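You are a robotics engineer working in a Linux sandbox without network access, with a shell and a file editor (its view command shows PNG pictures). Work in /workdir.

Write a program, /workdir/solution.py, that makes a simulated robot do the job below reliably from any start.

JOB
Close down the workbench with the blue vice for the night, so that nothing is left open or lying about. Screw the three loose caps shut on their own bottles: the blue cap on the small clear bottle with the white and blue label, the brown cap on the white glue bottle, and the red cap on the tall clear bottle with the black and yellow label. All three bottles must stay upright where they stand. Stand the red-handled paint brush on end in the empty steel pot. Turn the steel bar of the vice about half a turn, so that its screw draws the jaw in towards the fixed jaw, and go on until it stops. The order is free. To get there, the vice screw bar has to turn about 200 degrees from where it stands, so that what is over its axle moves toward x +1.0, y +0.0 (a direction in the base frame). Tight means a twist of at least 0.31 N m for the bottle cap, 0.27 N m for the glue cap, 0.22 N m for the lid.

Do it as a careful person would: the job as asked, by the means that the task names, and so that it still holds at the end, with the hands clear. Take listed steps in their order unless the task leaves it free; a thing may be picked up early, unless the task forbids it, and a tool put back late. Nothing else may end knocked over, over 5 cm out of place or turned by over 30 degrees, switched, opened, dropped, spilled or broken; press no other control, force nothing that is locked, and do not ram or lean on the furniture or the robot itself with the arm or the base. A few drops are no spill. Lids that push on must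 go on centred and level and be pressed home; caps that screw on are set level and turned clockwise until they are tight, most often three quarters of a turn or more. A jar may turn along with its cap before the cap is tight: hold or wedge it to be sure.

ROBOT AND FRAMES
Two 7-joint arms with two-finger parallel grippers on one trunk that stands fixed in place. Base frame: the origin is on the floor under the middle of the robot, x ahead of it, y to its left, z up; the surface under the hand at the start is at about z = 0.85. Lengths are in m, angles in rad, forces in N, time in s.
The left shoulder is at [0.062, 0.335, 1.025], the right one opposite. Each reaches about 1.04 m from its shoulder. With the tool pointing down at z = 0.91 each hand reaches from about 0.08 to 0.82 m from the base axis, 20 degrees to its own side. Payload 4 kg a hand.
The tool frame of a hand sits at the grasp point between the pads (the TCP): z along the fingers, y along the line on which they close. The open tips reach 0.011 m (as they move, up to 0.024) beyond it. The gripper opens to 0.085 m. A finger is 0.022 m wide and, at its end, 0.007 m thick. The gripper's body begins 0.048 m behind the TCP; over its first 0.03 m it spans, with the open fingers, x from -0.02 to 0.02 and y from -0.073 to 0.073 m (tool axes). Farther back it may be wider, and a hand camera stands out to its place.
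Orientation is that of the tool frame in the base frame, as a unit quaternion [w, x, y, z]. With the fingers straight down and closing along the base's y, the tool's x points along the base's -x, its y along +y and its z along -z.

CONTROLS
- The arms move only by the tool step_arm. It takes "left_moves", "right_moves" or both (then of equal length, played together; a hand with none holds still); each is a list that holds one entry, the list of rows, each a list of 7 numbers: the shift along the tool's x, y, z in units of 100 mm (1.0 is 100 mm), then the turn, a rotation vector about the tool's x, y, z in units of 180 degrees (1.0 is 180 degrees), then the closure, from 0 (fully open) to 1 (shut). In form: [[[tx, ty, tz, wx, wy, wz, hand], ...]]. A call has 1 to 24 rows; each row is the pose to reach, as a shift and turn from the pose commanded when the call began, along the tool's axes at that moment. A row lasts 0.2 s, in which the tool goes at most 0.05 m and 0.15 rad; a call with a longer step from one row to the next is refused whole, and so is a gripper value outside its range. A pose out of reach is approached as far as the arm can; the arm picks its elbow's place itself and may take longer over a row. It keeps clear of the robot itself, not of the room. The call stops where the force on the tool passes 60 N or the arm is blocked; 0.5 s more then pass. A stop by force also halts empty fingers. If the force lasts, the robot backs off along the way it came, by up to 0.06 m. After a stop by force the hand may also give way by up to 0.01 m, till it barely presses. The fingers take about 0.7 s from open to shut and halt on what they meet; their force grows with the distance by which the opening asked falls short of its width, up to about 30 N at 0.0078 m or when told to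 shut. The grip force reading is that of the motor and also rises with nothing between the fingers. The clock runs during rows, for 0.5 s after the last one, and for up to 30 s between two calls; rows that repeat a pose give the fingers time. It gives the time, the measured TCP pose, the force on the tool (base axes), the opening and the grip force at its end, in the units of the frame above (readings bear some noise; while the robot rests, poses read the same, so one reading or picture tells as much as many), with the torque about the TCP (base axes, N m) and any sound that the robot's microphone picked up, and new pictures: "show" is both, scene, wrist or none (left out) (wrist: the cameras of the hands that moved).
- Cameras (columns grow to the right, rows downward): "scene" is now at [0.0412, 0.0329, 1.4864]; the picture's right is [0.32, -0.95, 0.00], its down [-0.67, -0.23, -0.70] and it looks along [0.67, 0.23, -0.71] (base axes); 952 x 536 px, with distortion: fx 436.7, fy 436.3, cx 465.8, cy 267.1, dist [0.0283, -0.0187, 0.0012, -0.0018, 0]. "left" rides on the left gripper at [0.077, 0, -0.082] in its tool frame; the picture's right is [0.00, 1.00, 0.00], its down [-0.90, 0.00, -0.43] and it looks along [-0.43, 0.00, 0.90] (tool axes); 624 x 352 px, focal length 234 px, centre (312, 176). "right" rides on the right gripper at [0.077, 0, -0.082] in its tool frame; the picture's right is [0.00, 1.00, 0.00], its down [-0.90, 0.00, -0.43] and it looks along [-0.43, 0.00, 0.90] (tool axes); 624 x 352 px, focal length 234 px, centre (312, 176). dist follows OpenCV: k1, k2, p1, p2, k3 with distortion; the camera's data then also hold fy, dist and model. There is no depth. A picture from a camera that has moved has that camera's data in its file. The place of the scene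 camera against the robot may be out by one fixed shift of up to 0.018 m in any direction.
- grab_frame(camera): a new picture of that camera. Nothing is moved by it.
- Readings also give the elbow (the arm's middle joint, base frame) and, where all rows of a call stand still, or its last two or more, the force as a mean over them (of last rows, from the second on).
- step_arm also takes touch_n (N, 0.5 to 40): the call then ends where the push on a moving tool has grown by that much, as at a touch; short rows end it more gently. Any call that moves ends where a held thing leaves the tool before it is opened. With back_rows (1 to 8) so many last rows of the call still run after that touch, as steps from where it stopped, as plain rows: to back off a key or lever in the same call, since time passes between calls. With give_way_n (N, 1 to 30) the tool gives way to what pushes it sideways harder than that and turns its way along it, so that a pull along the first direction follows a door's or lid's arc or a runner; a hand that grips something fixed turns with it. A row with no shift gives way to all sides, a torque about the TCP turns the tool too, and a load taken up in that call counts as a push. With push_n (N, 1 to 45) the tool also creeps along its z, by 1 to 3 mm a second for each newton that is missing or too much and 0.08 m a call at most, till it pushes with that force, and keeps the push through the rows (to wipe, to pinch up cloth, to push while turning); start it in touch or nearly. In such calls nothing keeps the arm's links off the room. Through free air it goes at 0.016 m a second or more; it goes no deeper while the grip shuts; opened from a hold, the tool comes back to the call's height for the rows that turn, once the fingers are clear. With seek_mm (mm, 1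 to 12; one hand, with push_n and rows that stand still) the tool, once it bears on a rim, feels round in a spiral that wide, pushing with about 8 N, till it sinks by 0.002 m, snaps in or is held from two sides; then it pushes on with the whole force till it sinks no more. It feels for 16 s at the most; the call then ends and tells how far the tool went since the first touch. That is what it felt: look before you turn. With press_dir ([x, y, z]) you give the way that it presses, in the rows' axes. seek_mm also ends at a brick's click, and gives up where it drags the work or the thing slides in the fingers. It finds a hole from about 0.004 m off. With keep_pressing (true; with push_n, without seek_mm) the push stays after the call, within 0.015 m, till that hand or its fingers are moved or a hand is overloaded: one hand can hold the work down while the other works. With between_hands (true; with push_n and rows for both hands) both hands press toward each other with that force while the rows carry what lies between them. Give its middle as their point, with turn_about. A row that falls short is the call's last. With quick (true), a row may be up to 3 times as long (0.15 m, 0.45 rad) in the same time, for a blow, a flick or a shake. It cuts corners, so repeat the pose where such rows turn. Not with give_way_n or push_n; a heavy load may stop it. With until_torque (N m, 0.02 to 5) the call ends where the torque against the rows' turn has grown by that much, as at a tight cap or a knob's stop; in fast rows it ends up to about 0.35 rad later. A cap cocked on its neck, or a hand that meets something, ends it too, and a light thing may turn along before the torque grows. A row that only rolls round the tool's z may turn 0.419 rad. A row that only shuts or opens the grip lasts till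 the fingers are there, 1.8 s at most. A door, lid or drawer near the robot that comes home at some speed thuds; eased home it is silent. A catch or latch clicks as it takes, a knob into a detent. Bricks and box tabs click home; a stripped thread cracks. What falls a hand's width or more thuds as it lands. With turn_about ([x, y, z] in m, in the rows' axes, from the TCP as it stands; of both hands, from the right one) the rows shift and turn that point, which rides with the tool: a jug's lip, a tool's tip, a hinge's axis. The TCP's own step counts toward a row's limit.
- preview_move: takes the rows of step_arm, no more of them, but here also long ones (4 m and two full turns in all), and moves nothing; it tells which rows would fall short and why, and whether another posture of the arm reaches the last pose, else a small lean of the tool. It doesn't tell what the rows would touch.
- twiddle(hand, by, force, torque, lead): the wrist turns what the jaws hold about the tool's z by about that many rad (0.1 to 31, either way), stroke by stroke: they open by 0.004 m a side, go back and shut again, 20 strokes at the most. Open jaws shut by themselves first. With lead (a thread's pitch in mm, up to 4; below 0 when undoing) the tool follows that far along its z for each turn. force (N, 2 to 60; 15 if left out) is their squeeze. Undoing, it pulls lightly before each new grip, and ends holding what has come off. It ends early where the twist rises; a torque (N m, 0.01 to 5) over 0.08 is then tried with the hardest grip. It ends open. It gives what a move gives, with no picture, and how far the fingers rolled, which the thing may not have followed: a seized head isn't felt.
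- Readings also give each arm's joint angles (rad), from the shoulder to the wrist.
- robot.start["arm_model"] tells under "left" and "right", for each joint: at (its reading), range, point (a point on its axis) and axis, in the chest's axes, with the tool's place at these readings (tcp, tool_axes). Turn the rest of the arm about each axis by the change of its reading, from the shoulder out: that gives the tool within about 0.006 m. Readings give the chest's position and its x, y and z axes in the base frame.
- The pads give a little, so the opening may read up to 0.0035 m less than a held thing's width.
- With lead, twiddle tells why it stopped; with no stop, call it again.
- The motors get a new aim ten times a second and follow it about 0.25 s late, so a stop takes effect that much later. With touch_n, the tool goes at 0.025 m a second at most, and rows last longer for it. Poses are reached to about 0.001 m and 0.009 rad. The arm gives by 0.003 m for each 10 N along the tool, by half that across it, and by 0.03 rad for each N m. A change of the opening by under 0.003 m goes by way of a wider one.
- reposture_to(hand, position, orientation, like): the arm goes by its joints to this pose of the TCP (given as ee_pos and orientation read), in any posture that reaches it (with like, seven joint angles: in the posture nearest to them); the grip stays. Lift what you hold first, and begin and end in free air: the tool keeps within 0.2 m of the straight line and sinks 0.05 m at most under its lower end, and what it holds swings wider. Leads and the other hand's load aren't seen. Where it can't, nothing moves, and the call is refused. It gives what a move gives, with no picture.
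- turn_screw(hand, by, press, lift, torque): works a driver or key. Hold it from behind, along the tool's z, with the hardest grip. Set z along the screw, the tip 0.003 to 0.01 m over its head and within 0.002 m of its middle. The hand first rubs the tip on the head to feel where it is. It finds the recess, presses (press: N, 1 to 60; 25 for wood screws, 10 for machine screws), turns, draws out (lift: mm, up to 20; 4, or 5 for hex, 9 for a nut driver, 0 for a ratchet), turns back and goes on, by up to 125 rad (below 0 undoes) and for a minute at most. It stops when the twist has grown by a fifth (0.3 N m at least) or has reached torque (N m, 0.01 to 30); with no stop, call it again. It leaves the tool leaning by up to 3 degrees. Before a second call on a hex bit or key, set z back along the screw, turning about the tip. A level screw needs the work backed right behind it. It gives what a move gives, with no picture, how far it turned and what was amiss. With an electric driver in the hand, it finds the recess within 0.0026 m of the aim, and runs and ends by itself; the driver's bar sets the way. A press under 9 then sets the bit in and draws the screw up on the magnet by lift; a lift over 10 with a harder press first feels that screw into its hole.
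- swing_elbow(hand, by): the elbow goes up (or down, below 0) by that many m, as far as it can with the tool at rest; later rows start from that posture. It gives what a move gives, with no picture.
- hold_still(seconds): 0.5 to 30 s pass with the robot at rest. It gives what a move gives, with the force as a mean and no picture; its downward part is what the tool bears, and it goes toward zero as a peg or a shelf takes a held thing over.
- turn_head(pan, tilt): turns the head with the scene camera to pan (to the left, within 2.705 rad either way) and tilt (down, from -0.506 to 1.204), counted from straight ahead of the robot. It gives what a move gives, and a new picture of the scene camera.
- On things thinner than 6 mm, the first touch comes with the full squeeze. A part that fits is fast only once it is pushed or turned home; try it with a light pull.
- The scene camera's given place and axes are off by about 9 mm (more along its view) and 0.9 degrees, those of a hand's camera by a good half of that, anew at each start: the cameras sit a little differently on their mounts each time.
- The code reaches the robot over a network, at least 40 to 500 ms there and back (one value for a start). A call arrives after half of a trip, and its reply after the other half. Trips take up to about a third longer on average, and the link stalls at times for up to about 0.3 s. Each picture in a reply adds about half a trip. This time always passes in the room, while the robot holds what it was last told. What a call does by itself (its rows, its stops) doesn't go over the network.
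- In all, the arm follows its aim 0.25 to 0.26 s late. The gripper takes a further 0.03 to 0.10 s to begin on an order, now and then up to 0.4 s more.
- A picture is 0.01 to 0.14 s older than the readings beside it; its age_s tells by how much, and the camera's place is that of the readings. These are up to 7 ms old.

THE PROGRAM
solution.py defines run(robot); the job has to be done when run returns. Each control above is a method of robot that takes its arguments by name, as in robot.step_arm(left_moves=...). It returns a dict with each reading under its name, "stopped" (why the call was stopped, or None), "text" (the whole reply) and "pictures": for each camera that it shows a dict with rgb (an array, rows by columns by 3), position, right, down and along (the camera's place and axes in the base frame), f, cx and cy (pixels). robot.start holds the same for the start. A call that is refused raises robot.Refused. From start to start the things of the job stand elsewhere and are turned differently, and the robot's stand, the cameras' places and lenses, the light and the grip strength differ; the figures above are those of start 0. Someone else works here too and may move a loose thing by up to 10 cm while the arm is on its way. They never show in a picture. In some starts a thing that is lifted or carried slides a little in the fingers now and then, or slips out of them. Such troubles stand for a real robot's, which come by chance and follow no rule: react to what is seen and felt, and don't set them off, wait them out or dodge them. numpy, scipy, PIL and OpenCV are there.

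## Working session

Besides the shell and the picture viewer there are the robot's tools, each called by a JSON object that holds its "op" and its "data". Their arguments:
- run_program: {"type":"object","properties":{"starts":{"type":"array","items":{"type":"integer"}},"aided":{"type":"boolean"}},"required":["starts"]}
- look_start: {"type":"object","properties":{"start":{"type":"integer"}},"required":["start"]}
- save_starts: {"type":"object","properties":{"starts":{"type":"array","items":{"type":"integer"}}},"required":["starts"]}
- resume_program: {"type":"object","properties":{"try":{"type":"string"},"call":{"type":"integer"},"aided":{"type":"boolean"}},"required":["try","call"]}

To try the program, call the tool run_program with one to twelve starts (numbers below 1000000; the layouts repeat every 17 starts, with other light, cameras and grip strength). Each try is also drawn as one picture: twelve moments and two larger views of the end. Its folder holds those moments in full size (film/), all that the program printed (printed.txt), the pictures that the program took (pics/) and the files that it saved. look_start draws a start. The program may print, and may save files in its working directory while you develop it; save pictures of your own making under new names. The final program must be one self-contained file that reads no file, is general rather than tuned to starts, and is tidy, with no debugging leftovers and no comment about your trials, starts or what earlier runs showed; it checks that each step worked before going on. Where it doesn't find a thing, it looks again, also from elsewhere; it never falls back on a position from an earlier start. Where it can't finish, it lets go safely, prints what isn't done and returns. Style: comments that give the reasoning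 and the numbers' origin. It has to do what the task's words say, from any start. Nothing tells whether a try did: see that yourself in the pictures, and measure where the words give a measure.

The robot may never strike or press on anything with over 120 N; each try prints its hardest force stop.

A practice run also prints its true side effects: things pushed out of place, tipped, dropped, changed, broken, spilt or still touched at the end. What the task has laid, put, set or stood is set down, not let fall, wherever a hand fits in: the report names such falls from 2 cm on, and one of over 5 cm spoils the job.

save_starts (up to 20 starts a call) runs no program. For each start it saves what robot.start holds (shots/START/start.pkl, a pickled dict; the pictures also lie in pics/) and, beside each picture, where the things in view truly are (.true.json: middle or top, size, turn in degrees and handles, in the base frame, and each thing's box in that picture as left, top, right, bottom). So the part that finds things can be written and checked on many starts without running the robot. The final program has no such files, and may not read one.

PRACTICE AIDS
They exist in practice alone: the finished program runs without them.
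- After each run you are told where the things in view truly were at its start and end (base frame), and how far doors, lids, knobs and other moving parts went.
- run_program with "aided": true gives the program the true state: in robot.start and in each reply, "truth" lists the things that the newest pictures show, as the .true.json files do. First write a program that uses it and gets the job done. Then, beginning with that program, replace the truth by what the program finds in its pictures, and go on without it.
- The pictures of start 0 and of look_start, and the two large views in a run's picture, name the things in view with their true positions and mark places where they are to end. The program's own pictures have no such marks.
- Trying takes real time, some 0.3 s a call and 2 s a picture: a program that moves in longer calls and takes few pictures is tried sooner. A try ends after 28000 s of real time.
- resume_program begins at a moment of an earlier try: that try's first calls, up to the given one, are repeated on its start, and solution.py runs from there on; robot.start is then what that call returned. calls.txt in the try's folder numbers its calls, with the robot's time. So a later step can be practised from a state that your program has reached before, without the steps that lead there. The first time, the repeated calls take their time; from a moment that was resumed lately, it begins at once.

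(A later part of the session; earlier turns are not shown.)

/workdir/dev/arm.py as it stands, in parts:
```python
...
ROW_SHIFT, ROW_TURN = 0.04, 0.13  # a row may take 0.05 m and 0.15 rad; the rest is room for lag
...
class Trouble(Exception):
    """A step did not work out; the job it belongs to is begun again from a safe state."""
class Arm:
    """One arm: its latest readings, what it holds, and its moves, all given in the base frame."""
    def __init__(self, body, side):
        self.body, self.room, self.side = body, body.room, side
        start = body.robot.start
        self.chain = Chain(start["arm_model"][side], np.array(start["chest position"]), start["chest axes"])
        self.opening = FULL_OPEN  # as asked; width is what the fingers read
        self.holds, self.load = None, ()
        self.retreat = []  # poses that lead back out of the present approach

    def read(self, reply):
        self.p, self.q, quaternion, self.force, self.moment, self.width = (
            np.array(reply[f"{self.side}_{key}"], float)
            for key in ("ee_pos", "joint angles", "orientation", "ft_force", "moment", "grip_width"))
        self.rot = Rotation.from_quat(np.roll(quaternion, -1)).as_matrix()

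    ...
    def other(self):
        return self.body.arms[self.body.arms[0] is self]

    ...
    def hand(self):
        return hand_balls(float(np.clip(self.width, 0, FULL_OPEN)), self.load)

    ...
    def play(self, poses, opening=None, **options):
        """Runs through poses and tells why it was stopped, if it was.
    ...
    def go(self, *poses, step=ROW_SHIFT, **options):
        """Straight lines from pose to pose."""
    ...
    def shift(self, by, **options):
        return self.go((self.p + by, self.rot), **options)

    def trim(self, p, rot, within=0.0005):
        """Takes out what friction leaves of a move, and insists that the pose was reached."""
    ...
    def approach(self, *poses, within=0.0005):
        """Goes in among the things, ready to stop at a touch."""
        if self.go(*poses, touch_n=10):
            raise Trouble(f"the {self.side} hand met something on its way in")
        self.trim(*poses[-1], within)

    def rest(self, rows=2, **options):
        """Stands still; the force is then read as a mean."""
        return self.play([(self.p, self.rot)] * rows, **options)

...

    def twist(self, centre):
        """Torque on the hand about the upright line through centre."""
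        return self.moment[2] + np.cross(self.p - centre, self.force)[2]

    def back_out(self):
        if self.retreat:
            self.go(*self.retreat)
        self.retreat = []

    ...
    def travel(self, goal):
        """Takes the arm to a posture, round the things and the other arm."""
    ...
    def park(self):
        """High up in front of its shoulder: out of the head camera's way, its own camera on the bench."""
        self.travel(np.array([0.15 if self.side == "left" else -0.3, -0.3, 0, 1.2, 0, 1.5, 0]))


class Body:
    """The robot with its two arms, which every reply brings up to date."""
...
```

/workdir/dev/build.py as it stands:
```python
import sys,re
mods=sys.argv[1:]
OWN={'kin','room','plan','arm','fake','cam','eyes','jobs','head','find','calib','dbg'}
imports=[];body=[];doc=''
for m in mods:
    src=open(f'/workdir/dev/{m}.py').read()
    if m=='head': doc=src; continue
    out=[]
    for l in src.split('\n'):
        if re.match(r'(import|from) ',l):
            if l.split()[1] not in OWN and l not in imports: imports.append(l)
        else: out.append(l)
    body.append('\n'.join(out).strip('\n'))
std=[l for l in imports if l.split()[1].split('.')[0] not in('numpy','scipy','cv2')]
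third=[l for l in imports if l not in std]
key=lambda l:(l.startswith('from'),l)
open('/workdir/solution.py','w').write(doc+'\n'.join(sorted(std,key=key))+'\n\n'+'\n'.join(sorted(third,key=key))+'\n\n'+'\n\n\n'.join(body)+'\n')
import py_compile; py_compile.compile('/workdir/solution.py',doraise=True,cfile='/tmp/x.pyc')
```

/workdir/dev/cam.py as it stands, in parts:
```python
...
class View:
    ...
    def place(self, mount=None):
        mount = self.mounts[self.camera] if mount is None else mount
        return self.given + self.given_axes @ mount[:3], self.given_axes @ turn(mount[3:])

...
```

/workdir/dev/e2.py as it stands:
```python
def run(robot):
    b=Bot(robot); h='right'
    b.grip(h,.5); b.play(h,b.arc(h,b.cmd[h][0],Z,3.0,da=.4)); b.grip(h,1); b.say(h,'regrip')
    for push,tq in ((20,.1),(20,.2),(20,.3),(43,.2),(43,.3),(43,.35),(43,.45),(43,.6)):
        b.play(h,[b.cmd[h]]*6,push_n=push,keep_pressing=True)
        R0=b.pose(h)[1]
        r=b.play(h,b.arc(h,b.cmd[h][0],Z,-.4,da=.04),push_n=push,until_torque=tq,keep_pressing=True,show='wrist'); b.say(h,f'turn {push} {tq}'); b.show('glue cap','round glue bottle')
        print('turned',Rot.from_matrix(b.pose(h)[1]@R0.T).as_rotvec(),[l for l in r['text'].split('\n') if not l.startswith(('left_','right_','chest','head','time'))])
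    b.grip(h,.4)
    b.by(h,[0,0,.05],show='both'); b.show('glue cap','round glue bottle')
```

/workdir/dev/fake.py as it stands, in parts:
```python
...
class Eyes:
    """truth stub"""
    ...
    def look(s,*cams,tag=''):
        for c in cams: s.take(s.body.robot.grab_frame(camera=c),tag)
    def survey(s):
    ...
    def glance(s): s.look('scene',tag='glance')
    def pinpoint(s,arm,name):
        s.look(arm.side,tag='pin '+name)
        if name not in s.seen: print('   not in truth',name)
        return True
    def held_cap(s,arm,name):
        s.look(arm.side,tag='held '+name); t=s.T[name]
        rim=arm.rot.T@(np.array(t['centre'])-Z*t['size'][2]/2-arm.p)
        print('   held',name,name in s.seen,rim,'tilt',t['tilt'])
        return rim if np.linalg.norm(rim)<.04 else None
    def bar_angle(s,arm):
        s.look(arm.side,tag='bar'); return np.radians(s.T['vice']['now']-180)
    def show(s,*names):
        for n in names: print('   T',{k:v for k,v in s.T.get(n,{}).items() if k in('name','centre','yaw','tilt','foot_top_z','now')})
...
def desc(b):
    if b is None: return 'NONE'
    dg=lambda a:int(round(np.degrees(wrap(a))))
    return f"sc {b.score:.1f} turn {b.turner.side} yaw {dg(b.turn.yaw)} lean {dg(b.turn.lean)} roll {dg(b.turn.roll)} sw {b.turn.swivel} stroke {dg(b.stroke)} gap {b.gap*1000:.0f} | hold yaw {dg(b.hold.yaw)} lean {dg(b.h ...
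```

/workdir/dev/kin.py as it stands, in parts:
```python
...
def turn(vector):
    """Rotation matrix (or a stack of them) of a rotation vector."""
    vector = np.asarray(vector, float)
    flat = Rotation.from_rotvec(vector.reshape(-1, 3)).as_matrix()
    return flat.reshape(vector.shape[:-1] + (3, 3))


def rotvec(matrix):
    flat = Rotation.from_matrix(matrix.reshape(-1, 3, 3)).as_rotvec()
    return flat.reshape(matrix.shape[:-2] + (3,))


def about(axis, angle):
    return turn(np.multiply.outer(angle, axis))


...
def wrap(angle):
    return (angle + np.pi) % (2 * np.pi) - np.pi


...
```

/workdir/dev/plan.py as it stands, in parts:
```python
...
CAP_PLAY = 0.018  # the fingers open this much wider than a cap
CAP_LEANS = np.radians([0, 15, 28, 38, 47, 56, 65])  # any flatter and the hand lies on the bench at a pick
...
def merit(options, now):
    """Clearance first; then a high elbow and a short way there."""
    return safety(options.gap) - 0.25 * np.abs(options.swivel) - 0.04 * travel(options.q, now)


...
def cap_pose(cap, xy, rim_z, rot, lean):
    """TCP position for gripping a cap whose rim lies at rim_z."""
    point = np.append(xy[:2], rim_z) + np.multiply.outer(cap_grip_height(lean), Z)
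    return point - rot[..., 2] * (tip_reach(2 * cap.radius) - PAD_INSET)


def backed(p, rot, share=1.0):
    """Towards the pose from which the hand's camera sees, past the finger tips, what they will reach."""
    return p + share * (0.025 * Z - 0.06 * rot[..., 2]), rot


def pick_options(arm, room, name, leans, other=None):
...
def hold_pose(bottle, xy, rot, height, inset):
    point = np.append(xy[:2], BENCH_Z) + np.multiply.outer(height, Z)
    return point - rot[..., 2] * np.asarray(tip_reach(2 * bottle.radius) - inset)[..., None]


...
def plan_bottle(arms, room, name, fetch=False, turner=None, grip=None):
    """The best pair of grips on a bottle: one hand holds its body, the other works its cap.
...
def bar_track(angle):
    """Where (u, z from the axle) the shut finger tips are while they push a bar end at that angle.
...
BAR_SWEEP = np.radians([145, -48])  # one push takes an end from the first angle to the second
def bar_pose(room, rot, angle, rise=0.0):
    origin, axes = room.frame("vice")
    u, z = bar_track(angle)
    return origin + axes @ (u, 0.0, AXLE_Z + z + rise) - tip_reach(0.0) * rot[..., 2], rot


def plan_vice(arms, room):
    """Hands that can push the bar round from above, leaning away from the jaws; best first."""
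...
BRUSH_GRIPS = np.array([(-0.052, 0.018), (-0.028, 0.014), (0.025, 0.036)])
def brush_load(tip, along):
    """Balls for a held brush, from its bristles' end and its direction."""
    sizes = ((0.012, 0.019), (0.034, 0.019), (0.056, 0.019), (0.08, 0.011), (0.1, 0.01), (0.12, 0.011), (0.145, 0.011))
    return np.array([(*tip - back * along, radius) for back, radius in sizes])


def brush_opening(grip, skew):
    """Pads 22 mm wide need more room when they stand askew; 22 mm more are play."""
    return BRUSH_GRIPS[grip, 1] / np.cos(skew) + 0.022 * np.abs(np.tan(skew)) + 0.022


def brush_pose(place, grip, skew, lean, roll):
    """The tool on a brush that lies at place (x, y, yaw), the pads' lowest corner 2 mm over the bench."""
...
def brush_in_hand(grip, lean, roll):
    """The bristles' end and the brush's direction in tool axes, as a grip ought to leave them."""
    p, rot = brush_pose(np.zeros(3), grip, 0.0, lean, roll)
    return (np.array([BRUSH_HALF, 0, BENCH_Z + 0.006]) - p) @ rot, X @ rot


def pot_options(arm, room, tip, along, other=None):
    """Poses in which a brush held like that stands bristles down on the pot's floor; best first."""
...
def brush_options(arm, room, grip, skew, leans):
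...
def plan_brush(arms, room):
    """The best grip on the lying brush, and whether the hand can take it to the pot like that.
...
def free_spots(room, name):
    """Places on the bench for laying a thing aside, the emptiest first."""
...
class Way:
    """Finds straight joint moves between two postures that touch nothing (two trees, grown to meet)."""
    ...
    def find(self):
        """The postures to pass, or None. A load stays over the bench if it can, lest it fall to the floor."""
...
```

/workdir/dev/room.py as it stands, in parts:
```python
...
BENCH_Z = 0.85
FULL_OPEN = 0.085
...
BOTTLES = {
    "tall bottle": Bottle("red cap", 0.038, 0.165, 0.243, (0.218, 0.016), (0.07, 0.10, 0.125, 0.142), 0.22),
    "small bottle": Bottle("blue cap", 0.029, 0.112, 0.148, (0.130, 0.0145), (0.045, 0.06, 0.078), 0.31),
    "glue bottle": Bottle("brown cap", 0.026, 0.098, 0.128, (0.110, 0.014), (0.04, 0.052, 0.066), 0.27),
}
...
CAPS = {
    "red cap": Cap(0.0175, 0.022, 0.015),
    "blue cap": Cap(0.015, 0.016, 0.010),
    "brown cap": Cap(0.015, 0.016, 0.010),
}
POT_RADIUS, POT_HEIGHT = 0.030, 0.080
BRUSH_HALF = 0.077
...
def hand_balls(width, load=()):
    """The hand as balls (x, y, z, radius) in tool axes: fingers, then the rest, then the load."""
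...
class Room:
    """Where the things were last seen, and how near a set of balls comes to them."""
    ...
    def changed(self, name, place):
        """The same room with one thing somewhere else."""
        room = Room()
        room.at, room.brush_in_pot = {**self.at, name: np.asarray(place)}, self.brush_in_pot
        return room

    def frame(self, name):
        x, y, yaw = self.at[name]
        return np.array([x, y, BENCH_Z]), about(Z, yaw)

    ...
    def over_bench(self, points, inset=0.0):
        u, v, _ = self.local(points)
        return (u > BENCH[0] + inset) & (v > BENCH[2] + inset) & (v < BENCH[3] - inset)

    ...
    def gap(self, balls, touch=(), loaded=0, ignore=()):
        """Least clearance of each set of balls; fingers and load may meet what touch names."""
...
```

```bash
cd /workdir/dev; cat > jobs.py <<'E'
from eyes import *

# ------------------------------------------------------------------ the work

PITCH = 0.004  # of the caps' threads
FREE_TURN = np.radians(215)  # a cap needs three quarters of a turn, and starts to bite some 30 degrees before
TWIST_MARGIN = 0.17  # over what counts as tight: six times the noise of the torque reading
MOVED = 0.008  # a plan's clearances still hold for a thing that is found this near
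TRIES = 6


class Work:
    """The five jobs. Each begins from whatever an earlier attempt has left, and raises Trouble when it must stop."""

    def __init__(self, robot):
        self.room = Room()
        self.body = Body(robot, self.room)
        self.arms = self.body.arms
        self.eyes = Eyes(self.body)
        self.turned = {}  # bottle -> how far its cap has been turned since it was seated
        self.bar_turned = 0.0

    # Steps that the jobs share

    def holding(self, name):
        return next((arm for arm in self.arms if arm.holds == name), None)

    def sight(self, arm, name):
        """Looks at a thing from close by: it may have been moved while the arm was on its way."""
        before = self.room.at[name]
        if not self.eyes.pinpoint(arm, name):
            del self.room.at[name]
            raise Trouble(f"the {name} is no longer where it was")
        change = self.room.at[name] - before
        if np.linalg.norm(change[:2]) > MOVED or np.abs(wrap(change[2:])).sum() > 0.15:
            raise Trouble(f"the {name} has been moved")

    def take(self, arm, name, width):
        """Shuts the fingers on a thing of about that width. The pads give by up to 3.5 mm."""
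        opening = arm.opening
        arm.grip(0.0)
        if not -0.0055 < arm.width - width < 0.004:
            arm.grip(opening)
            raise Trouble(f"the fingers did not shut properly on the {name}")
        arm.holds, arm.release = name, opening

    def carry_to(self, arm, goal):
        arm.travel(goal)
        if arm.width < 0.006:
            raise Trouble(f"the {arm.holds} has slipped out of the fingers")

    def lower(self, arm, p, rot, force=4):
        """Goes straight down to 3 mm over p, then on until it bears; tells how high over p that was."""
        if not arm.go((p + 0.012 * Z, rot), (p + 0.003 * Z, rot), touch_n=force):
            arm.trim(p + 0.003 * Z, rot)
            arm.go((p - 0.006 * Z, rot), step=0.002, touch_n=force)
        return arm.p[2] - p[2]

    def stand_clear(self):
        """Lets go of what stands by itself and backs out, the upper hand first. A loose load is kept."""
        for arm in sorted(self.arms, key=lambda arm: -arm.p[2]):
            if arm.holds and (not len(arm.load) or arm.width < 0.006):
                arm.let_go()
            arm.back_out()
        for arm in sorted(self.arms, key=lambda arm: -arm.p[2]):
            if not arm.holds:
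                arm.park()

    # Caps

    def fetch_cap(self, arm, name, pick):
        cap = CAPS[name]
        arm.grip(2 * cap.radius + CAP_PLAY)
        arm.travel(pick.end)
        for share in (0.35, 0.0):
            self.sight(arm, name)
            p = cap_pose(cap, self.room.at[name], BENCH_Z, pick.rot, pick.lean)
            arm.retreat = [backed(p, pick.rot)]
            arm.approach(backed(p, pick.rot, share), within=0.0005 + 0.004 * share)
        self.take(arm, name, 2 * cap.radius)
        middle = np.append(self.room.at.pop(name), BENCH_Z + cap.height / 2)
        arm.load, arm.style = [(*(middle - arm.p) @ arm.rot, cap.radius + 0.003)], (pick.lean, pick.roll)
        arm.retreat.insert(0, (p + 0.008 * Z, pick.rot))
        arm.back_out()

    def cap_in_hand(self, arm, rot):
        """The middle of the held cap's rim in tool axes, and rot tilted so that the cap is level."""
        seen = self.eyes.held_cap(arm, arm.holds) if arm.width > 0.006 else None
        if seen is None:
            raise Trouble(f"the {arm.holds} is not properly in the fingers")
        rim, up = seen
        return rim, turn(np.cross(rot @ up, Z)) @ rot

    def lay_cap(self, arm, plan=None):
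        """Sets the held cap down on a free spot, from which the plan's hand can pick it up."""
        name, (lean, roll) = arm.holds, arm.style
        for spot in free_spots(self.room, name)[:25]:
            room = self.room.changed(name, spot)
            lays = pick_options(arm, room, name, [lean], arm.other.balls)
            lays = lays[(lays.roll == roll) & (lays.gap > 0.01)]
            picks = pick_options(plan.turner, room, name, [plan.turn.lean]) if plan else lays
            if len(lays) and ((picks.gap > 0.01) & (picks.roll == (plan.turn.roll if plan else roll))).any():
                break
        else:
            raise Trouble(f"there is no free spot for the {name}")
        lay = lays[merit(lays, arm.q).argmax()]
        self.carry_to(arm, lay.end)
        rim, rot = self.cap_in_hand(arm, lay.rot)
        arm.retreat = [backed(lay.p, lay.rot)]
        if self.lower(arm, np.append(spot, BENCH_Z) - rot @ rim, rot) > 0.008:
            raise Trouble(f"the {name} met something above the bench")
        arm.let_go()
        self.room.at[name] = spot
        self.stand_clear()

    def ready_cap(self, name):
        """Plans the two grips on a bottle and, unless its cap sits on it already, gets that in hand."""
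        cap = BOTTLES[name].cap
        turner = self.holding(cap)
        if turner:
            plan = plan_bottle(self.arms, self.room, name, turner=turner, grip=turner.style)
            if plan:
                return plan
            self.lay_cap(turner)
        loose = name not in self.turned
        plan = plan_bottle(self.arms, self.room, name, fetch=loose)
        if plan is None and loose:
            # The cap lies too near something for the lean that its bottle calls for: move it first.
            plan = plan_bottle(self.arms, self.room, name)
            for arm in self.arms if plan else ():
                picks = pick_options(arm, self.room, cap, CAP_LEANS, arm.other.balls)
                if len(picks):
                    self.fetch_cap(arm, cap, picks[(merit(picks, arm.q) - picks.lean).argmax()])
                    self.lay_cap(arm, plan)
                    break
            plan = plan_bottle(self.arms, self.room, name, fetch=True)
        if plan is None:
            raise Trouble(f"no pair of grips reaches the {name} and its cap")
        if loose:
            picks = pick_options(plan.turner, self.room, cap, [plan.turn.lean], plan.holder.balls)
            picks = picks[picks.roll == plan.turn.roll]
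            if not len(picks):
                raise Trouble(f"the {cap} cannot be reached")
            worth = merit(picks, plan.turner.q) - 0.08 * travel(picks.end, plan.turn.end)
            self.fetch_cap(plan.turner, cap, picks[worth.argmax()])
        return plan

    def hold_bottle(self, arm, name, hold):
        """The bench's friction takes a third of the twist at most, so the other hand holds the bottle."""
        bottle = BOTTLES[name]
        arm.grip(FULL_OPEN)
        arm.travel(hold.end)
        self.sight(arm, name)
        p = hold_pose(bottle, self.room.at[name], hold.rot, hold.height, hold.inset)
        arm.retreat = [(p - (bottle.radius + 0.05) * hold.rot[:, 2], hold.rot)]
        arm.approach((p - (bottle.radius + 0.012) * hold.rot[:, 2], hold.rot), within=0.001)
        arm.approach((p, hold.rot))
        self.take(arm, name, 2 * bottle.radius)

    def seat_cap(self, arm, name, rot):
        """Lowers the held cap over the neck; gives the place of its rim's middle there."""
        bottle = BOTTLES[name]
        sink, top = CAPS[bottle.cap].sink, np.append(self.room.at[name], BENCH_Z + bottle.top)
        rim, rot = self.cap_in_hand(arm, rot)
        p = top - rot @ rim
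        arm.retreat = [(p + 0.005 * Z, rot), backed(p + 0.005 * Z, rot)]
        arm.go((p + 0.012 * Z, rot), touch_n=6)
        arm.approach((p + 0.002 * Z, rot), within=0.0003)
        arm.go((p - (sink + 0.005) * Z, rot), step=0.002, touch_n=5)
        if p[2] - arm.p[2] < sink - 0.003:
            # The neck has about 1 mm of play; a cap that rests on its rim is felt into place.
            arm.rest(4, push_n=8, seek_mm=4, press_dir=(-Z @ arm.rot).tolist())
            arm.shift(0.0005 * max(arm.force[2] - 2, 0) * Z)  # both arms give 0.3 mm a newton: ease off
        depth = p[2] - arm.p[2]
        if depth < sink - 0.003 or arm.width < 0.02:
            raise Trouble(f"the {bottle.cap} did not go over the neck")
        # The thread holds the cap from now on.
        arm.load, self.turned[name] = (), 0.0
        return arm.p + arm.rot @ rim

    def screw_cap(self, plan, name, centre):
        """Clockwise strokes about the upright through centre, until the twist is well over what is asked."""
        arm, bottle, start = plan.turner, BOTTLES[name], plan.turn
        cap = CAPS[bottle.cap]
        seat = centre[2] + PITCH * self.turned[name] / (2 * np.pi)
        done, firm = 0.0, 0.0

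        def arc(angle, lead=0.0):
            count = int(abs(angle) / ROW_TURN) + 1
            return [(centre + about(Z, a) @ (arm.p - centre) + lead * a / (2 * np.pi) * Z, about(Z, a) @ arm.rot)
                    for a in angle * np.arange(1, count + 1) / count]

        while self.turned[name] < 3 * np.pi:
            rim_z = seat - PITCH * self.turned[name] / (2 * np.pi)
            p = cap_pose(cap, centre, rim_z, start.rot, start.lean)
            over = p + (cap.sink + 0.005) * Z
            if not arm.holds:
                arm.retreat = [(over, start.rot), backed(over, start.rot)]
                arm.trim(p, start.rot, within=0.0008)
                self.take(arm, bottle.cap, 2 * cap.radius)
                done = 0.0
            # Small steps once the cap bites: its twist grows by 0.02 N m a degree, and a stop comes late.
            twist = arm.twist(centre)
            quick = FREE_TURN - self.turned[name] if twist < 0.12 else 0.0
            angle = min(max(quick, np.radians(3.5 if twist > bottle.tight else 6)), plan.stroke - done)
            before = arm.rot
            arm.play(arc(-angle, PITCH), **({"until_torque": 0.3} if angle > 0.2 else {}))
            gained = -rotvec(arm.rot @ before.T)[2]
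            done += max(gained, 0.02)
            self.turned[name] += gained
            over = arm.p + (cap.sink + 0.005) * Z
            arm.retreat = [(over, arm.rot), backed(over, arm.rot)]
            twist = arm.twist(centre)
            # Weak fingers slide on the cap before the margin is reached, at a twist that stays as it is.
            firm = firm + angle if twist > bottle.tight + 0.06 else 0.0
            if twist > bottle.tight + TWIST_MARGIN or firm > 0.45:
                return
            if done > plan.stroke - 0.03:
                arm.let_go()
                arm.play(arc(rotvec(start.rot @ arm.rot.T)[2]))
        raise Trouble(f"the {bottle.cap} does not get tight")

    def close_bottle(self, name):
        bottle = BOTTLES[name]
        cap = CAPS[bottle.cap]
        self.eyes.require(name)
        if name not in self.turned and not self.holding(bottle.cap):
            self.eyes.require(bottle.cap)
        plan = self.ready_cap(name)
        turner = plan.turner
        if turner.holds:
            self.carry_to(turner, plan.turn.end)
        else:
            turner.grip(2 * cap.radius + CAP_PLAY)
            turner.travel(plan.turn.end)
        self.sight(turner, name)
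        self.hold_bottle(plan.holder, name, plan.hold)
        self.sight(turner, name)  # the grip may have drawn the bottle aside a little
        if turner.holds:
            centre = self.seat_cap(turner, name, plan.turn.rot)
        else:
            rim_z = BENCH_Z + bottle.top - cap.sink - PITCH * min(self.turned[name] / (2 * np.pi), 0.75)
            centre = np.append(self.room.at[name], rim_z)
            p = cap_pose(cap, centre, rim_z, plan.turn.rot, plan.turn.lean)
            turner.retreat = [(p + 0.02 * Z, plan.turn.rot), backed(p + 0.02 * Z, plan.turn.rot)]
            turner.approach(turner.retreat[0], (p, plan.turn.rot))
        self.screw_cap(plan, name, centre)
        turner.let_go()
        turner.back_out()
        plan.holder.let_go()
        plan.holder.back_out()
        if not self.eyes.capped(turner, name):
            raise Trouble(f"the {bottle.cap} does not sit right on the {name}")

    # The vice

    def push_bar(self, arm, rot, first):
        """Pushes the bar's end that stands at angle first on its way; tells whether the screw stopped it."""
        begin = min(first + 0.25, BAR_SWEEP[0] + 0.1)
        arm.go(bar_pose(self.room, rot, begin, 0.13 - bar_track(begin)[1]))
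        arm.retreat = [(arm.p, arm.rot)]
        arm.approach(bar_pose(self.room, rot, begin), within=0.001)
        # 14 N at 55 mm is 0.8 N m: far more than the screw's friction, and a gentle end at its stop.
        way = [bar_pose(self.room, rot, angle) for angle in np.arange(begin - 0.15, BAR_SWEEP[1] - 0.1, -0.15)]
        arm.retreat = []
        stopped = arm.play(way, touch_n=14)
        arm.shift(0.02 * Z + 0.004 * self.room.frame("vice")[1][:, 0])
        arm.go(bar_pose(self.room, rot, np.pi / 2, 0.07))
        return bool(stopped)

    def close_vice(self):
        self.eyes.require("vice")
        for arm, option in plan_vice(self.arms, self.room)[:5]:
            if Way(arm.chain, self.room, arm.q, option.q, hand_balls(0.0), arm.other.balls).find() is not None:
                break
        else:
            raise Trouble("the vice's bar cannot be reached")
        arm.travel(option.q)
        angle = self.eyes.bar_angle(arm)
        arm.grip(0.0)
        for _ in range(4):
            # The two ends look alike: take the one that is in the sweep, well before its end.
            first = (angle - BAR_SWEEP[1] - 0.2) % np.pi + BAR_SWEEP[1] + 0.2
            stopped = self.push_bar(arm, option.rot, first)
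            angle = self.eyes.bar_angle(arm)
            self.bar_turned += (first - angle + 0.1) % np.pi - 0.1 if stopped else first - (angle % np.pi - np.pi)
            print('bar', np.degrees([first, angle, self.bar_turned]), stopped)
            if stopped and self.bar_turned > np.radians(180):
                return
        raise Trouble(f"the bar has turned {np.degrees(self.bar_turned):.0f} degrees without coming to its stop")

    # The brush

    def fetch_brush(self, arm, pick):
        arm.grip(brush_opening(pick.grip, pick.skew))
        arm.travel(pick.end)
        for share in (0.4, 0.0):
            self.sight(arm, "brush")
            p, rot = brush_pose(self.room.at["brush"], pick.grip, pick.skew, pick.lean, pick.roll)
            arm.retreat = [backed(p, rot, 1.2)]
            arm.approach(backed(p, rot, share), within=0.0007 + 0.004 * share)
        self.take(arm, "brush", BRUSH_GRIPS[pick.grip, 1])
        del self.room.at["brush"]
        arm.style = (pick.grip, pick.lean, pick.roll)
        arm.load = brush_load(*brush_in_hand(*arm.style))
        arm.retreat.insert(0, (p + 0.015 * Z, rot))
        arm.back_out()

    def brush_as_held(self, arm):
        seen = self.eyes.held_brush(arm, *brush_in_hand(*arm.style)) if arm.width > 0.006 else None
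        if seen is None:
            raise Trouble("the brush is not properly in the fingers")
        arm.load = brush_load(*seen)
        return seen

    def lay_brush(self, arm):
        """Lays the held brush on a free spot, turned so that it can be taken to the pot from there."""
        grip, lean, roll = arm.style
        for spot, yaw in product(free_spots(self.room, "brush")[:8], self.room.at["vice"][2] + np.arange(8) * np.pi / 4):
            room = self.room.changed("brush", [*spot, yaw])
            origin, axes = room.frame("brush")
            lying = brush_load(origin + axes @ (BRUSH_HALF, 0, 0.006), axes[:, 0])
            if room.gap(lying, ignore=("brush", "bench")) < 0.015 or not room.over_bench(lying[:, :3], 0.03).all():
                continue
            lays = brush_options(arm, room, grip, 0.0, [lean])
            lays = lays[(lays.roll == roll) & (lays.gap > 0.01)]
            onward = plan_brush(self.arms, room) if len(lays) else None
            if onward and onward.direct and onward.pick.skew == 0:
                break
        else:
            raise Trouble("there is no free spot for the brush")
        lay = lays[merit(lays, arm.q).argmax()]
        self.carry_to(arm, lay.end)
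        arm.retreat = [backed(lay.p, lay.rot, 1.2)]
        # A brush that hangs in the fingers touches early; the bench then turns it flat again.
        self.lower(arm, lay.p, lay.rot, force=12)
        arm.let_go()
        self.room.at["brush"] = room.at["brush"]
        self.stand_clear()

    def stand_brush(self):
        self.eyes.require("pot")
        arm = self.holding("brush")
        for _ in range(2):
            if arm is None:
                self.eyes.require("brush")
                plan = plan_brush(self.arms, self.room)
                if plan is None:
                    raise Trouble("the brush cannot be reached")
                arm = plan.arm
                self.fetch_brush(arm, plan.pick)
            stands = pot_options(arm, self.room, *self.brush_as_held(arm), arm.other.balls)
            if len(stands):
                break
            self.lay_brush(arm)
            arm = None
        else:
            raise Trouble("no grip on the brush reaches the pot")
        self.carry_to(arm, stands.end[0])
        self.sight(arm, "pot")
        tip, along = self.brush_as_held(arm)
        rot = turn(np.cross(stands.rot[0] @ along, -Z)) @ stands.rot[0]
        p = np.append(self.room.at["pot"], BENCH_Z + 0.003) - rot @ tip
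        arm.retreat = [(p + (POT_HEIGHT + 0.035) * Z, rot)]
        arm.go(arm.retreat[0])
        arm.approach((p + (POT_HEIGHT + 0.008) * Z, rot), within=0.001)
        if self.lower(arm, p, rot, force=3) > 0.015:
            raise Trouble("the brush met the pot's rim")
        arm.let_go()
        arm.retreat = [(arm.p - 0.04 * rot[:, 2], rot), (arm.p - 0.07 * rot[:, 2] + 0.03 * Z, rot)]
        self.room.brush_in_pot = True
        arm.back_out()
        if not self.eyes.potted(arm):
            self.room.brush_in_pot = False
            raise Trouble("the brush does not stand in the pot")


def run(robot):
    work = Work(robot)
    work.eyes.survey()
    # The brush comes after the caps: standing in its pot it would be in the arms' way.
    jobs = {f"closing the {name}": partial(work.close_bottle, name) for name in reversed(BOTTLES)}
    jobs.update({"standing the brush in the pot": work.stand_brush, "closing the vice": work.close_vice})
    for label, job in jobs.items():
        for _ in range(TRIES):
            try:
                work.stand_clear()
                work.eyes.glance()
                job()
                print(f"Done: {label}.")
                break
            except Trouble as trouble:
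                print(f"While {label}: {trouble}.")
    work.stand_clear()
E
sed -i 's/^from eyes import \*/from functools import partial\nfrom eyes import */' jobs.py
python3 - <<'E'
s=open('arm.py').read()
s=s.replace('''        self.holds, self.load = None, ()
''','''        self.holds, self.style, self.release = None, None, FULL_OPEN  # what, how, and the opening that frees it
        self.load = ()  # balls in tool axes, for a held thing that is loose
''')
s=s.replace('''    def twist(self''','''    def let_go(self):
        self.grip(self.release)
        self.holds, self.load = None, ()

    def twist(self''')
open('arm.py','w').write(s)
s=open('fake.py').read()
s=s.replace("        return rim if np.linalg.norm(rim)<.04 else None","        return (rim,arm.rot.T@Z) if np.linalg.norm(rim)<.04 else None")
s=s.replace("    def bar_angle(","""    def require(s,name):
        if name not in s.room.at:
            s.look('scene','left','right',tag='search')
        if name not in s.room.at: s.show(name); raise Trouble('not found '+name)
    def capped(s,arm,name):
        s.look(arm.side,tag='capped '+name); s.show(name,BOTTLES[name].cap); return True
    def potted(s,arm):
        s.look(arm.side,'scene',tag='potted'); s.show('brush','pot'); return True
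    def held_brush(s,arm,tip,along):
        s.look(arm.side,tag='held brush'); t=s.T['brush']; c=(np.array(t['centre'])-arm.p)@arm.rot
        print('   held brush','brush' in s.seen,c-(tip-BRUSH_HALF*along),t); return tip,along
    def bar_angle(""")
s=s.replace("s.look(arm.side,tag='bar'); return","s.look(arm.side,'scene',tag='bar'); return")
open('fake.py','w').write(s)
E
cat > dbg.py <<'E'
import time as _time
def _trace(cls,names,detail=None):
    for n in names:
        def mk(f,n):
            def g(self,*a,**k):
                t=_time.time()
                try: r=f(self,*a,**k)
                except Trouble as e:
                    print(f'  !{n}: {e}',flush=True); raise
                b=self.body; arm=next((x for x in (self,*a) if isinstance(x,Arm)),None)
                print(f"  {n} {[x for x in a if isinstance(x,str)]} t={b.reply['time_s']} real={_time.time()-t:.0f}",*( (arm.side,arm.p,'w',arm.width) if arm else ()),desc(r) if n=='ready_cap' else r,flush=True)
                return r
            return g
        setattr(cls,n,mk(getattr(cls,n),n))
_trace(Work,['take','lower','fetch_cap','lay_cap','ready_cap','hold_bottle','seat_cap','screw_cap','push_bar','fetch_brush','lay_brush','carry_to'])
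_note=Body.note
def _n(self,reply):
    r=_note(self,reply)
    if reply.get('stopped'): print('    stop:',reply['time_s'],reply['stopped'][:110],[(a.force) for a in self.arms])
    extra=[l for l in reply['text'].split('\n') if not l.startswith(('left_','right_','chest','head','time','right joints','left joints','stopped'))]
    if extra and any(extra): print('    text:',reply['time_s'],' | '.join(extra)[:260])
    return r
Body.note=_n
_tw=Arm.twist
_last=[None]
def _t(self,c):
    r=_tw(self,c)
    if _last[0]!=self.body.reply['time_s']: print(f'[{r:.2f}]',end='')
    _last[0]=self.body.reply['time_s']; return r
Arm.twist=_t
E
python3 build.py kin room plan arm fake jobs dbg
```

```text
(no output)
```

{"op": "run_program", "data": {"starts": [0], "aided": true}}

```text
start 0: the program ran to its end; ended at 644 s after 361 calls; force stops 0; side effects: white spirit/cap on the floor; picture: runs/008_start0/film.png
truly, at the start (base frame, m): alcohol bottle middle [0.608, 0.326, 0.924], turned -96.0 degrees; round glue bottle middle [0.333, 0.087, 0.914], turned 128.0 degrees; sugar soap bottle middle [0.878, 0.257, 0.971], turned -116.0 degrees; paint brush middle [0.568, -0.082, 0.856], turned -150.0 degrees; brush pot middle [0.887, -0.064, 0.89], turned 179.0 degrees; vice screw bar middle [0.38, -0.199, 0.896], turned to 200.0 degrees (shut 0.0, open 200.0); vice jaw middle [0.38, -0.124, 0.92], slid to 0.0033 (shut 0.0, open 0.08); wood stain tin middle [0.45, 0.375, 0.909], turned -10.0 degrees; glue cap middle [0.544, 0.07, 0.858], turned -90.0 degrees
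truly, at the end (base frame, m): alcohol bottle middle [0.609, 0.326, 0.924], turned -97.0 degrees; round glue bottle middle [0.333, 0.087, 0.914], turned 127.0 degrees; sugar soap bottle middle [0.878, 0.257, 0.971], turned -116.0 degrees; paint brush middle [0.894, -0.048, 0.924], turned -114.0 degrees; brush pot middle [0.887, -0.064, 0.89], turned 179.0 degrees; vice screw bar middle [0.38, -0.195, 0.896], turned to -0.0 degrees (shut 0.0, open 200.0)
truly, parts that move: vice screw bar turns from 0 (shut) to 200 (open) degrees: 200 at the start, -0 to 200 on the way, -0 at the end; vice jaw slides from 0 (shut) to 80 (open) mm: 3.3 at the start, -0 to 3.3 on the way, -0 at the end; left side bench drawer slides from 0 (shut) to 385 (open) mm: 0 at the start, 0 to 0 on the way, 0 at the end
: stopped (right hand): the held thing left the tool; the commanded pose is now the measured one
While standing the brush in the pot: the right arm was stopped on its way: stopped (right hand): the held thing left the tool; the commanded pose is now the measured one.
  take ['brush'] t=516.6 real=1 left [ 0.7958 -0.0405  0.8782] w 0.0212 None
  fetch_brush [] t=518.3 real=10 left [ 0.7723 -0.0137  0.9712] w 0.0212 None
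   held brush True [-0.     -0.0004 -0.0005] {'name': 'paint brush', 'centre': [0.742, 0.019, 0.949], 'size': [0.154, 0.036, 0.012], 'yaw': 133.0, 'tilt': 1, 'foot_top_z': [0.943, 0.955], 'handles': [[0.772, -0.014, 0.948]]}
  carry_to [] t=527.3 real=7 left [0.4519 0.1012 0.9715] w 0.0212 None
  lower [] t=537.2 real=9 left [0.416  0.1011 0.878 ] w 0.0212 -0.0006252862524561698
  lay_brush [] t=548.8 real=23 left [0.3873 0.2794 1.3936] w 0.0394 None
  take ['brush'] t=566.2 real=1 right [0.4325 0.102  0.8766] w 0.0179 None
  fetch_brush [] t=567.7 real=12 right [0.4312 0.1042 0.9782] w 0.0179 None
   held brush True [-0.0002  0.0003  0.0007] {'name': 'paint brush', 'centre': [0.459, 0.104, 0.957], 'size': [0.154, 0.036, 0.012], 'yaw': 0.0, 'tilt': 1, 'foot_top_z': [0.95, 0.964], 'handles': [[0.414, 0.104, 0.957]]}
  carry_to [] t=575.0 real=6 right [ 0.8778 -0.082   1.0725] w 0.0179 None
   held brush True [-0.0005  0.0005  0.0006] {'name': 'paint brush', 'centre': [0.887, -0.063, 1.045], 'size': [0.154, 0.036, 0.012], 'yaw': 59.0, 'tilt': 91, 'foot_top_z': [0.968, 1.122], 'handles': [[0.887, -0.063, 1.09]]}
    stop: 588.4 stopped in row 4 (right hand): the force on the tool changed by as much as was asked; the commanded pose now l [array([-0.3, -0.7, -0.6]), array([-0.3, -0.5,  0.3])]
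  lower [] t=588.4 real=7 right [ 0.8773 -0.0817  0.9588] w 0.0179 0.0008000000000000229
   T {'name': 'paint brush', 'centre': [0.894, -0.048, 0.924], 'yaw': -114.0, 'tilt': 63, 'foot_top_z': [0.852, 0.995]}
   T {'name': 'brush pot', 'centre': [0.887, -0.064, 0.89], 'yaw': 179.0, 'tilt': 0, 'foot_top_z': [0.85, 0.93]}
Done: standing the brush in the pot.
  push_bar [] t=619.7 real=11 right [ 0.3718 -0.2123  1.0496] w 0.0 False
bar [ 20. -50.  70.] False
    stop: 636.8 stopped in row 19 (right hand): the force on the tool changed by as much as was asked; the commanded pose now  [array([-0.2,  0.3,  0.3]), array([ 0.9, -1.5,  0.7])]
  push_bar [] t=639.2 real=18 right [ 0.3675 -0.21    1.0458] w 0.0 True
bar [ 130. -180.  200.] True
Done: closing the vice.
```

```bash
cd /workdir; cut -c1-230 runs/008_start0/printed.txt | head -130
```

```text
survey {'small bottle': array([0.608, 0.326]), 'glue bottle': array([0.333, 0.087]), 'tall bottle': array([0.878, 0.257]), 'brush': array([ 0.568, -0.082, -2.618]), 'pot': array([ 0.887, -0.064]), 'vice': array([ 0.38 , -0.199,  0
  take ['brown cap'] t=75.6 real=1 left [0.5461 0.0719 0.8771] w 0.0296 None
  fetch_cap ['brown cap'] t=76.9 real=16 left [0.5576 0.0839 0.9597] w 0.0296 None
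  ready_cap ['glue bottle'] t=76.9 real=27 sc 8.6 turn left yaw -152 lean 15 roll -180 sw 0.0 stroke 80 gap 19 | hold yaw -13 lean 65 roll -180 h 0.066 in 0.016 sw 0.45 gap 28
  carry_to [] t=79.0 real=2 left [0.3496 0.0962 1.0941] w 0.0296 None
  take ['glue bottle'] t=101.3 real=2 right [0.3285 0.0879 0.9181] w 0.0506 None
  hold_bottle ['glue bottle'] t=101.3 real=21 right [0.3285 0.0879 0.9181] w 0.0506 None
   held brown cap True [ 0.0045 -0.      0.0268] tilt 0
    stop: 112.9 stopped in row 9 (left hand): the force on the tool changed by as much as was asked; the commanded pose now li [array([0.1, 1.3, 0.8]), array([-0.3, -0.4,  0.5])]
  seat_cap ['glue bottle'] t=112.9 real=13 left [0.3356 0.0883 0.9955] w 0.0296 [0.3332 0.0871 0.9685]
[-0.01][0.01]  take ['brown cap'] t=122.0 real=1 left [0.3364 0.0891 0.9951] w 0.0298 None
[-0.03][-0.00]  take ['brown cap'] t=134.4 real=1 left [0.3365 0.0887 0.994 ] w 0.0295 None
[0.00][0.05][0.01][0.02][-0.00][-0.01]  take ['brown cap'] t=145.6 real=2 left [0.337  0.0888 0.9938] w 0.0294 None
[0.01][0.03][0.16][0.33][0.32][0.46]  screw_cap ['glue bottle'] t=150.0 real=39 None
   T {'name': 'round glue bottle', 'centre': [0.333, 0.087, 0.914], 'yaw': 127.0, 'tilt': 0, 'foot_top_z': [0.85, 0.978]}
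   T {'name': 'glue cap', 'centre': [0.333, 0.087, 0.974], 'yaw': -10.0, 'tilt': 0, 'foot_top_z': [0.966, 0.982]}
Done: closing the glue bottle.
  take ['blue cap'] t=189.6 real=1 left [0.6334 0.0696 0.8763] w 0.0295 None
  fetch_cap ['blue cap'] t=191.0 real=14 left [0.6336 0.0728 0.961 ] w 0.0295 None
  ready_cap ['small bottle'] t=191.0 real=23 sc 9.1 turn left yaw -40 lean 0 roll 0 sw 0.0 stroke 100 gap 25 | hold yaw 90 lean 87 roll 0 h 0.078 in 0.016 sw 0.0 gap 22
  carry_to [] t=193.7 real=2 left [0.6078 0.3254 1.1135] w 0.0295 None
  take ['small bottle'] t=211.4 real=2 right [0.608  0.3222 0.928 ] w 0.0569 None
  hold_bottle ['small bottle'] t=211.4 real=15 right [0.608  0.3222 0.928 ] w 0.0569 None
   held blue cap True [-0.0001 -0.0004  0.0265] tilt 1
    stop: 223.8 stopped in row 10 (left hand): the force on the tool changed by as much as was asked; the commanded pose now l [array([-0.2, -0.1,  0.5]), array([-0.7,  0.1, -0.3])]
  seat_cap ['small bottle'] t=223.8 real=13 left [0.6077 0.3255 1.0148] w 0.0295 [0.6079 0.326  0.9883]
[0.02][-0.00]  take ['blue cap'] t=234.2 real=1 left [0.6079 0.3259 1.0126] w 0.029 None
[0.04][0.00]  take ['blue cap'] t=245.4 real=1 left [0.6077 0.3263 1.0123] w 0.0295 None
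[-0.02][0.03][0.04][0.04][0.04][0.03][0.09][0.24][0.37][0.43][0.47][0.53]  screw_cap ['small bottle'] t=256.4 real=36 None
   T {'name': 'alcohol bottle', 'centre': [0.609, 0.326, 0.924], 'yaw': -97.0, 'tilt': 0, 'foot_top_z': [0.85, 0.998]}
   T {'name': 'bottle cap', 'centre': [0.609, 0.326, 0.994], 'yaw': 22.0, 'tilt': 0, 'foot_top_z': [0.986, 1.002]}
Done: closing the small bottle.
  take ['red cap'] t=298.1 real=1 left [0.7126 0.0655 0.8749] w 0.0346 None
  fetch_cap ['red cap'] t=299.4 real=12 left [0.6672 0.0476 0.933 ] w 0.0346 None
  ready_cap ['tall bottle'] t=299.4 real=16 sc 7.9 turn left yaw 35 lean 56 roll 0 sw 0.9 stroke 50 gap 36 | hold yaw 36 lean 87 roll 0 h 0.1 in 0.016 sw 0.0 gap 21
    stop: 305.7 stopped (left hand): the held thing left the tool; the commanded pose is now the measured one [array([1.1, 0.1, 0.8]), array([ 0. , -0.3, -0.6])]
    text: 305.7 heard: thud
  !carry_to: the left arm was stopped on its way: stopped (left hand): the held thing left the tool; the commanded pose is now the measured one
While closing the tall bottle: the left arm was stopped on its way: stopped (left hand): the held thing left the tool; the commanded pose is now the measured one.
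    text: 310.9 heard: thud, thud
   T {'name': 'lid', 'centre': [0.724, 0.07, 0.861], 'yaw': -90.0, 'tilt': 0, 'foot_top_z': [0.85, 0.872]}
While closing the tall bottle: not found red cap.
   T {'name': 'lid', 'centre': [0.724, 0.07, 0.861], 'yaw': -90.0, 'tilt': 0, 'foot_top_z': [0.85, 0.872]}
While closing the tall bottle: not found red cap.
   T {'name': 'lid', 'centre': [0.724, 0.07, 0.861], 'yaw': -90.0, 'tilt': 0, 'foot_top_z': [0.85, 0.872]}
While closing the tall bottle: not found red cap.
   T {'name': 'lid', 'centre': [0.724, 0.07, 0.861], 'yaw': -90.0, 'tilt': 0, 'foot_top_z': [0.85, 0.872]}
While closing the tall bottle: not found red cap.
   T {'name': 'lid', 'centre': [0.724, 0.07, 0.861], 'yaw': -90.0, 'tilt': 0, 'foot_top_z': [0.85, 0.872]}
While closing the tall bottle: not found red cap.
  take ['brush'] t=333.7 real=1 right [ 0.6137 -0.0559  0.877 ] w 0.0215 None
  fetch_brush [] t=335.2 real=10 right [ 0.6108 -0.0572  0.9781] w 0.0215 None
   held brush True [-0.0002  0.0005  0.0006] {'name': 'paint brush', 'centre': [0.566, -0.084, 0.957], 'size': [0.154, 0.036, 0.012], 'yaw': -150.0, 'tilt': 0, 'foot_top_z': [0.951, 0.964], 'handles': [[0.605, -0.061, 0.957]]}
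    stop: 339.6 stopped (right hand): the held thing left the tool; the commanded pose is now the measured one [array([-0.1, -0.1,  0.8]), array([ 0.5, -0.3,  0.1])]
  !carry_to: the right arm was stopped on its way: stopped (right hand): the held thing left the tool; the commanded pose is now the measured one
While standing the brush in the pot: the right arm was stopped on its way: stopped (right hand): the held thing left the tool; the commanded pose is now the measured one.
  take ['brush'] t=360.4 real=1 right [0.6957 0.0349 0.8783] w 0.0215 None
  fetch_brush [] t=362.0 real=10 right [0.6804 0.0232 0.9804] w 0.0215 None
   held brush True [ 0.0001 -0.0003  0.    ] {'name': 'paint brush', 'centre': [0.644, -0.008, 0.958], 'size': [0.154, 0.036, 0.012], 'yaw': -139.0, 'tilt': 0, 'foot_top_z': [0.952, 0.964], 'handles': [[0.678, 0.021, 0.958]]}
    stop: 368.9 stopped (right hand): the held thing left the tool; the commanded pose is now the measured one [array([ 0.6,  0.9, -0.1]), array([ 0.1, -1.2,  0. ])]
  !carry_to: the right arm was stopped on its way: stopped (right hand): the held thing left the tool; the commanded pose is now the measured one
While standing the brush in the pot: the right arm was stopped on its way: stopped (right hand): the held thing left the tool; the commanded pose is now the measured one.
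  !take: the fingers did not shut properly on the brush
  !fetch_brush: the fingers did not shut properly on the brush
While standing the brush in the pot: the fingers did not shut properly on the brush.
   MOVED brush [ 0.794   0.083  -1.6581] [ 0.8     0.081  -1.9548] t 405.5 [array([0.3874, 0.2788, 1.3941]), array([ 0.3766, -0.4267,  1.3942])]
  take ['brush'] t=422.4 real=1 right [0.8157 0.1196 0.8773] w 0.0211 None
  fetch_brush [] t=424.1 real=10 right [0.7971 0.0711 0.9587] w 0.0211 None
   held brush True [ 0.0003  0.0003 -0.0001] {'name': 'paint brush', 'centre': [0.782, 0.033, 0.938], 'size': [0.154, 0.036, 0.012], 'yaw': -112.0, 'tilt': 1, 'foot_top_z': [0.931, 0.944], 'handles': [[0.799, 0.074, 0.937]]}
  carry_to [] t=442.3 real=15 right [0.4534 0.1078 0.9576] w 0.0211 None
  lower [] t=452.0 real=8 right [0.4907 0.0733 0.8769] w 0.0211 -0.000126898589301927
  lay_brush [] t=466.2 real=34 right [ 0.3763 -0.4275  1.3947] w 0.0395 None
  take ['brush'] t=486.6 real=1 right [0.5008 0.063  0.8775] w 0.0216 None
  fetch_brush [] t=488.2 real=12 right [0.5133 0.053  0.979 ] w 0.0216 None
   held brush True [-0.0003  0.0003 -0.0002] {'name': 'paint brush', 'centre': [0.474, 0.092, 0.957], 'size': [0.154, 0.036, 0.012], 'yaw': 135.0, 'tilt': 0, 'foot_top_z': [0.951, 0.963], 'handles': [[0.506, 0.06, 0.956]]}
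    stop: 493.8 stopped (right hand): the held thing left the tool; the commanded pose is now the measured one [array([-0.2,  1.1, -0.7]), array([-0.1,  0.8,  0.5])]
  !carry_to: the right arm was stopped on its way: stopped (right hand): the held thing left the tool; the commanded pose is now the measured one
While standing the brush in the pot: the right arm was stopped on its way: stopped (right hand): the held thing left the tool; the commanded pose is now the measured one.
  take ['brush'] t=516.6 real=1 left [ 0.7958 -0.0405  0.8782] w 0.0212 None
  fetch_brush [] t=518.3 real=10 left [ 0.7723 -0.0137  0.9712] w 0.0212 None
   held brush True [-0.     -0.0004 -0.0005] {'name': 'paint brush', 'centre': [0.742, 0.019, 0.949], 'size': [0.154, 0.036, 0.012], 'yaw': 133.0, 'tilt': 1, 'foot_top_z': [0.943, 0.955], 'handles': [[0.772, -0.014, 0.948]]}
  carry_to [] t=527.3 real=7 left [0.4519 0.1012 0.9715] w 0.0212 None
  lower [] t=537.2 real=9 left [0.416  0.1011 0.878 ] w 0.0212 -0.0006252862524561698
  lay_brush [] t=548.8 real=23 left [0.3873 0.2794 1.3936] w 0.0394 None
  take ['brush'] t=566.2 real=1 right [0.4325 0.102  0.8766] w 0.0179 None
  fetch_brush [] t=567.7 real=12 right [0.4312 0.1042 0.9782] w 0.0179 None
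   held brush True [-0.0002  0.0003  0.0007] {'name': 'paint brush', 'centre': [0.459, 0.104, 0.957], 'size': [0.154, 0.036, 0.012], 'yaw': 0.0, 'tilt': 1, 'foot_top_z': [0.95, 0.964], 'handles': [[0.414, 0.104, 0.957]]}
  carry_to [] t=575.0 real=6 right [ 0.8778 -0.082   1.0725] w 0.0179 None
   held brush True [-0.0005  0.0005  0.0006] {'name': 'paint brush', 'centre': [0.887, -0.063, 1.045], 'size': [0.154, 0.036, 0.012], 'yaw': 59.0, 'tilt': 91, 'foot_top_z': [0.968, 1.122], 'handles': [[0.887, -0.063, 1.09]]}
    stop: 588.4 stopped in row 4 (right hand): the force on the tool changed by as much as was asked; the commanded pose now l [array([-0.3, -0.7, -0.6]), array([-0.3, -0.5,  0.3])]
  lower [] t=588.4 real=7 right [ 0.8773 -0.0817  0.9588] w 0.0179 0.0008000000000000229
   T {'name': 'paint brush', 'centre': [0.894, -0.048, 0.924], 'yaw': -114.0, 'tilt': 63, 'foot_top_z': [0.852, 0.995]}
   T {'name': 'brush pot', 'centre': [0.887, -0.064, 0.89], 'yaw': 179.0, 'tilt': 0, 'foot_top_z': [0.85, 0.93]}
Done: standing the brush in the pot.
  push_bar [] t=619.7 real=11 right [ 0.3718 -0.2123  1.0496] w 0.0 False
bar [ 20. -50.  70.] False
    stop: 636.8 stopped in row 19 (right hand): the force on the tool changed by as much as was asked; the commanded pose now  [array([-0.2,  0.3,  0.3]), array([ 0.9, -1.5,  0.7])]
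  push_bar [] t=639.2 real=18 right [ 0.3675 -0.21    1.0458] w 0.0 True
bar [ 130. -180.  200.] True
Done: closing the vice.
```

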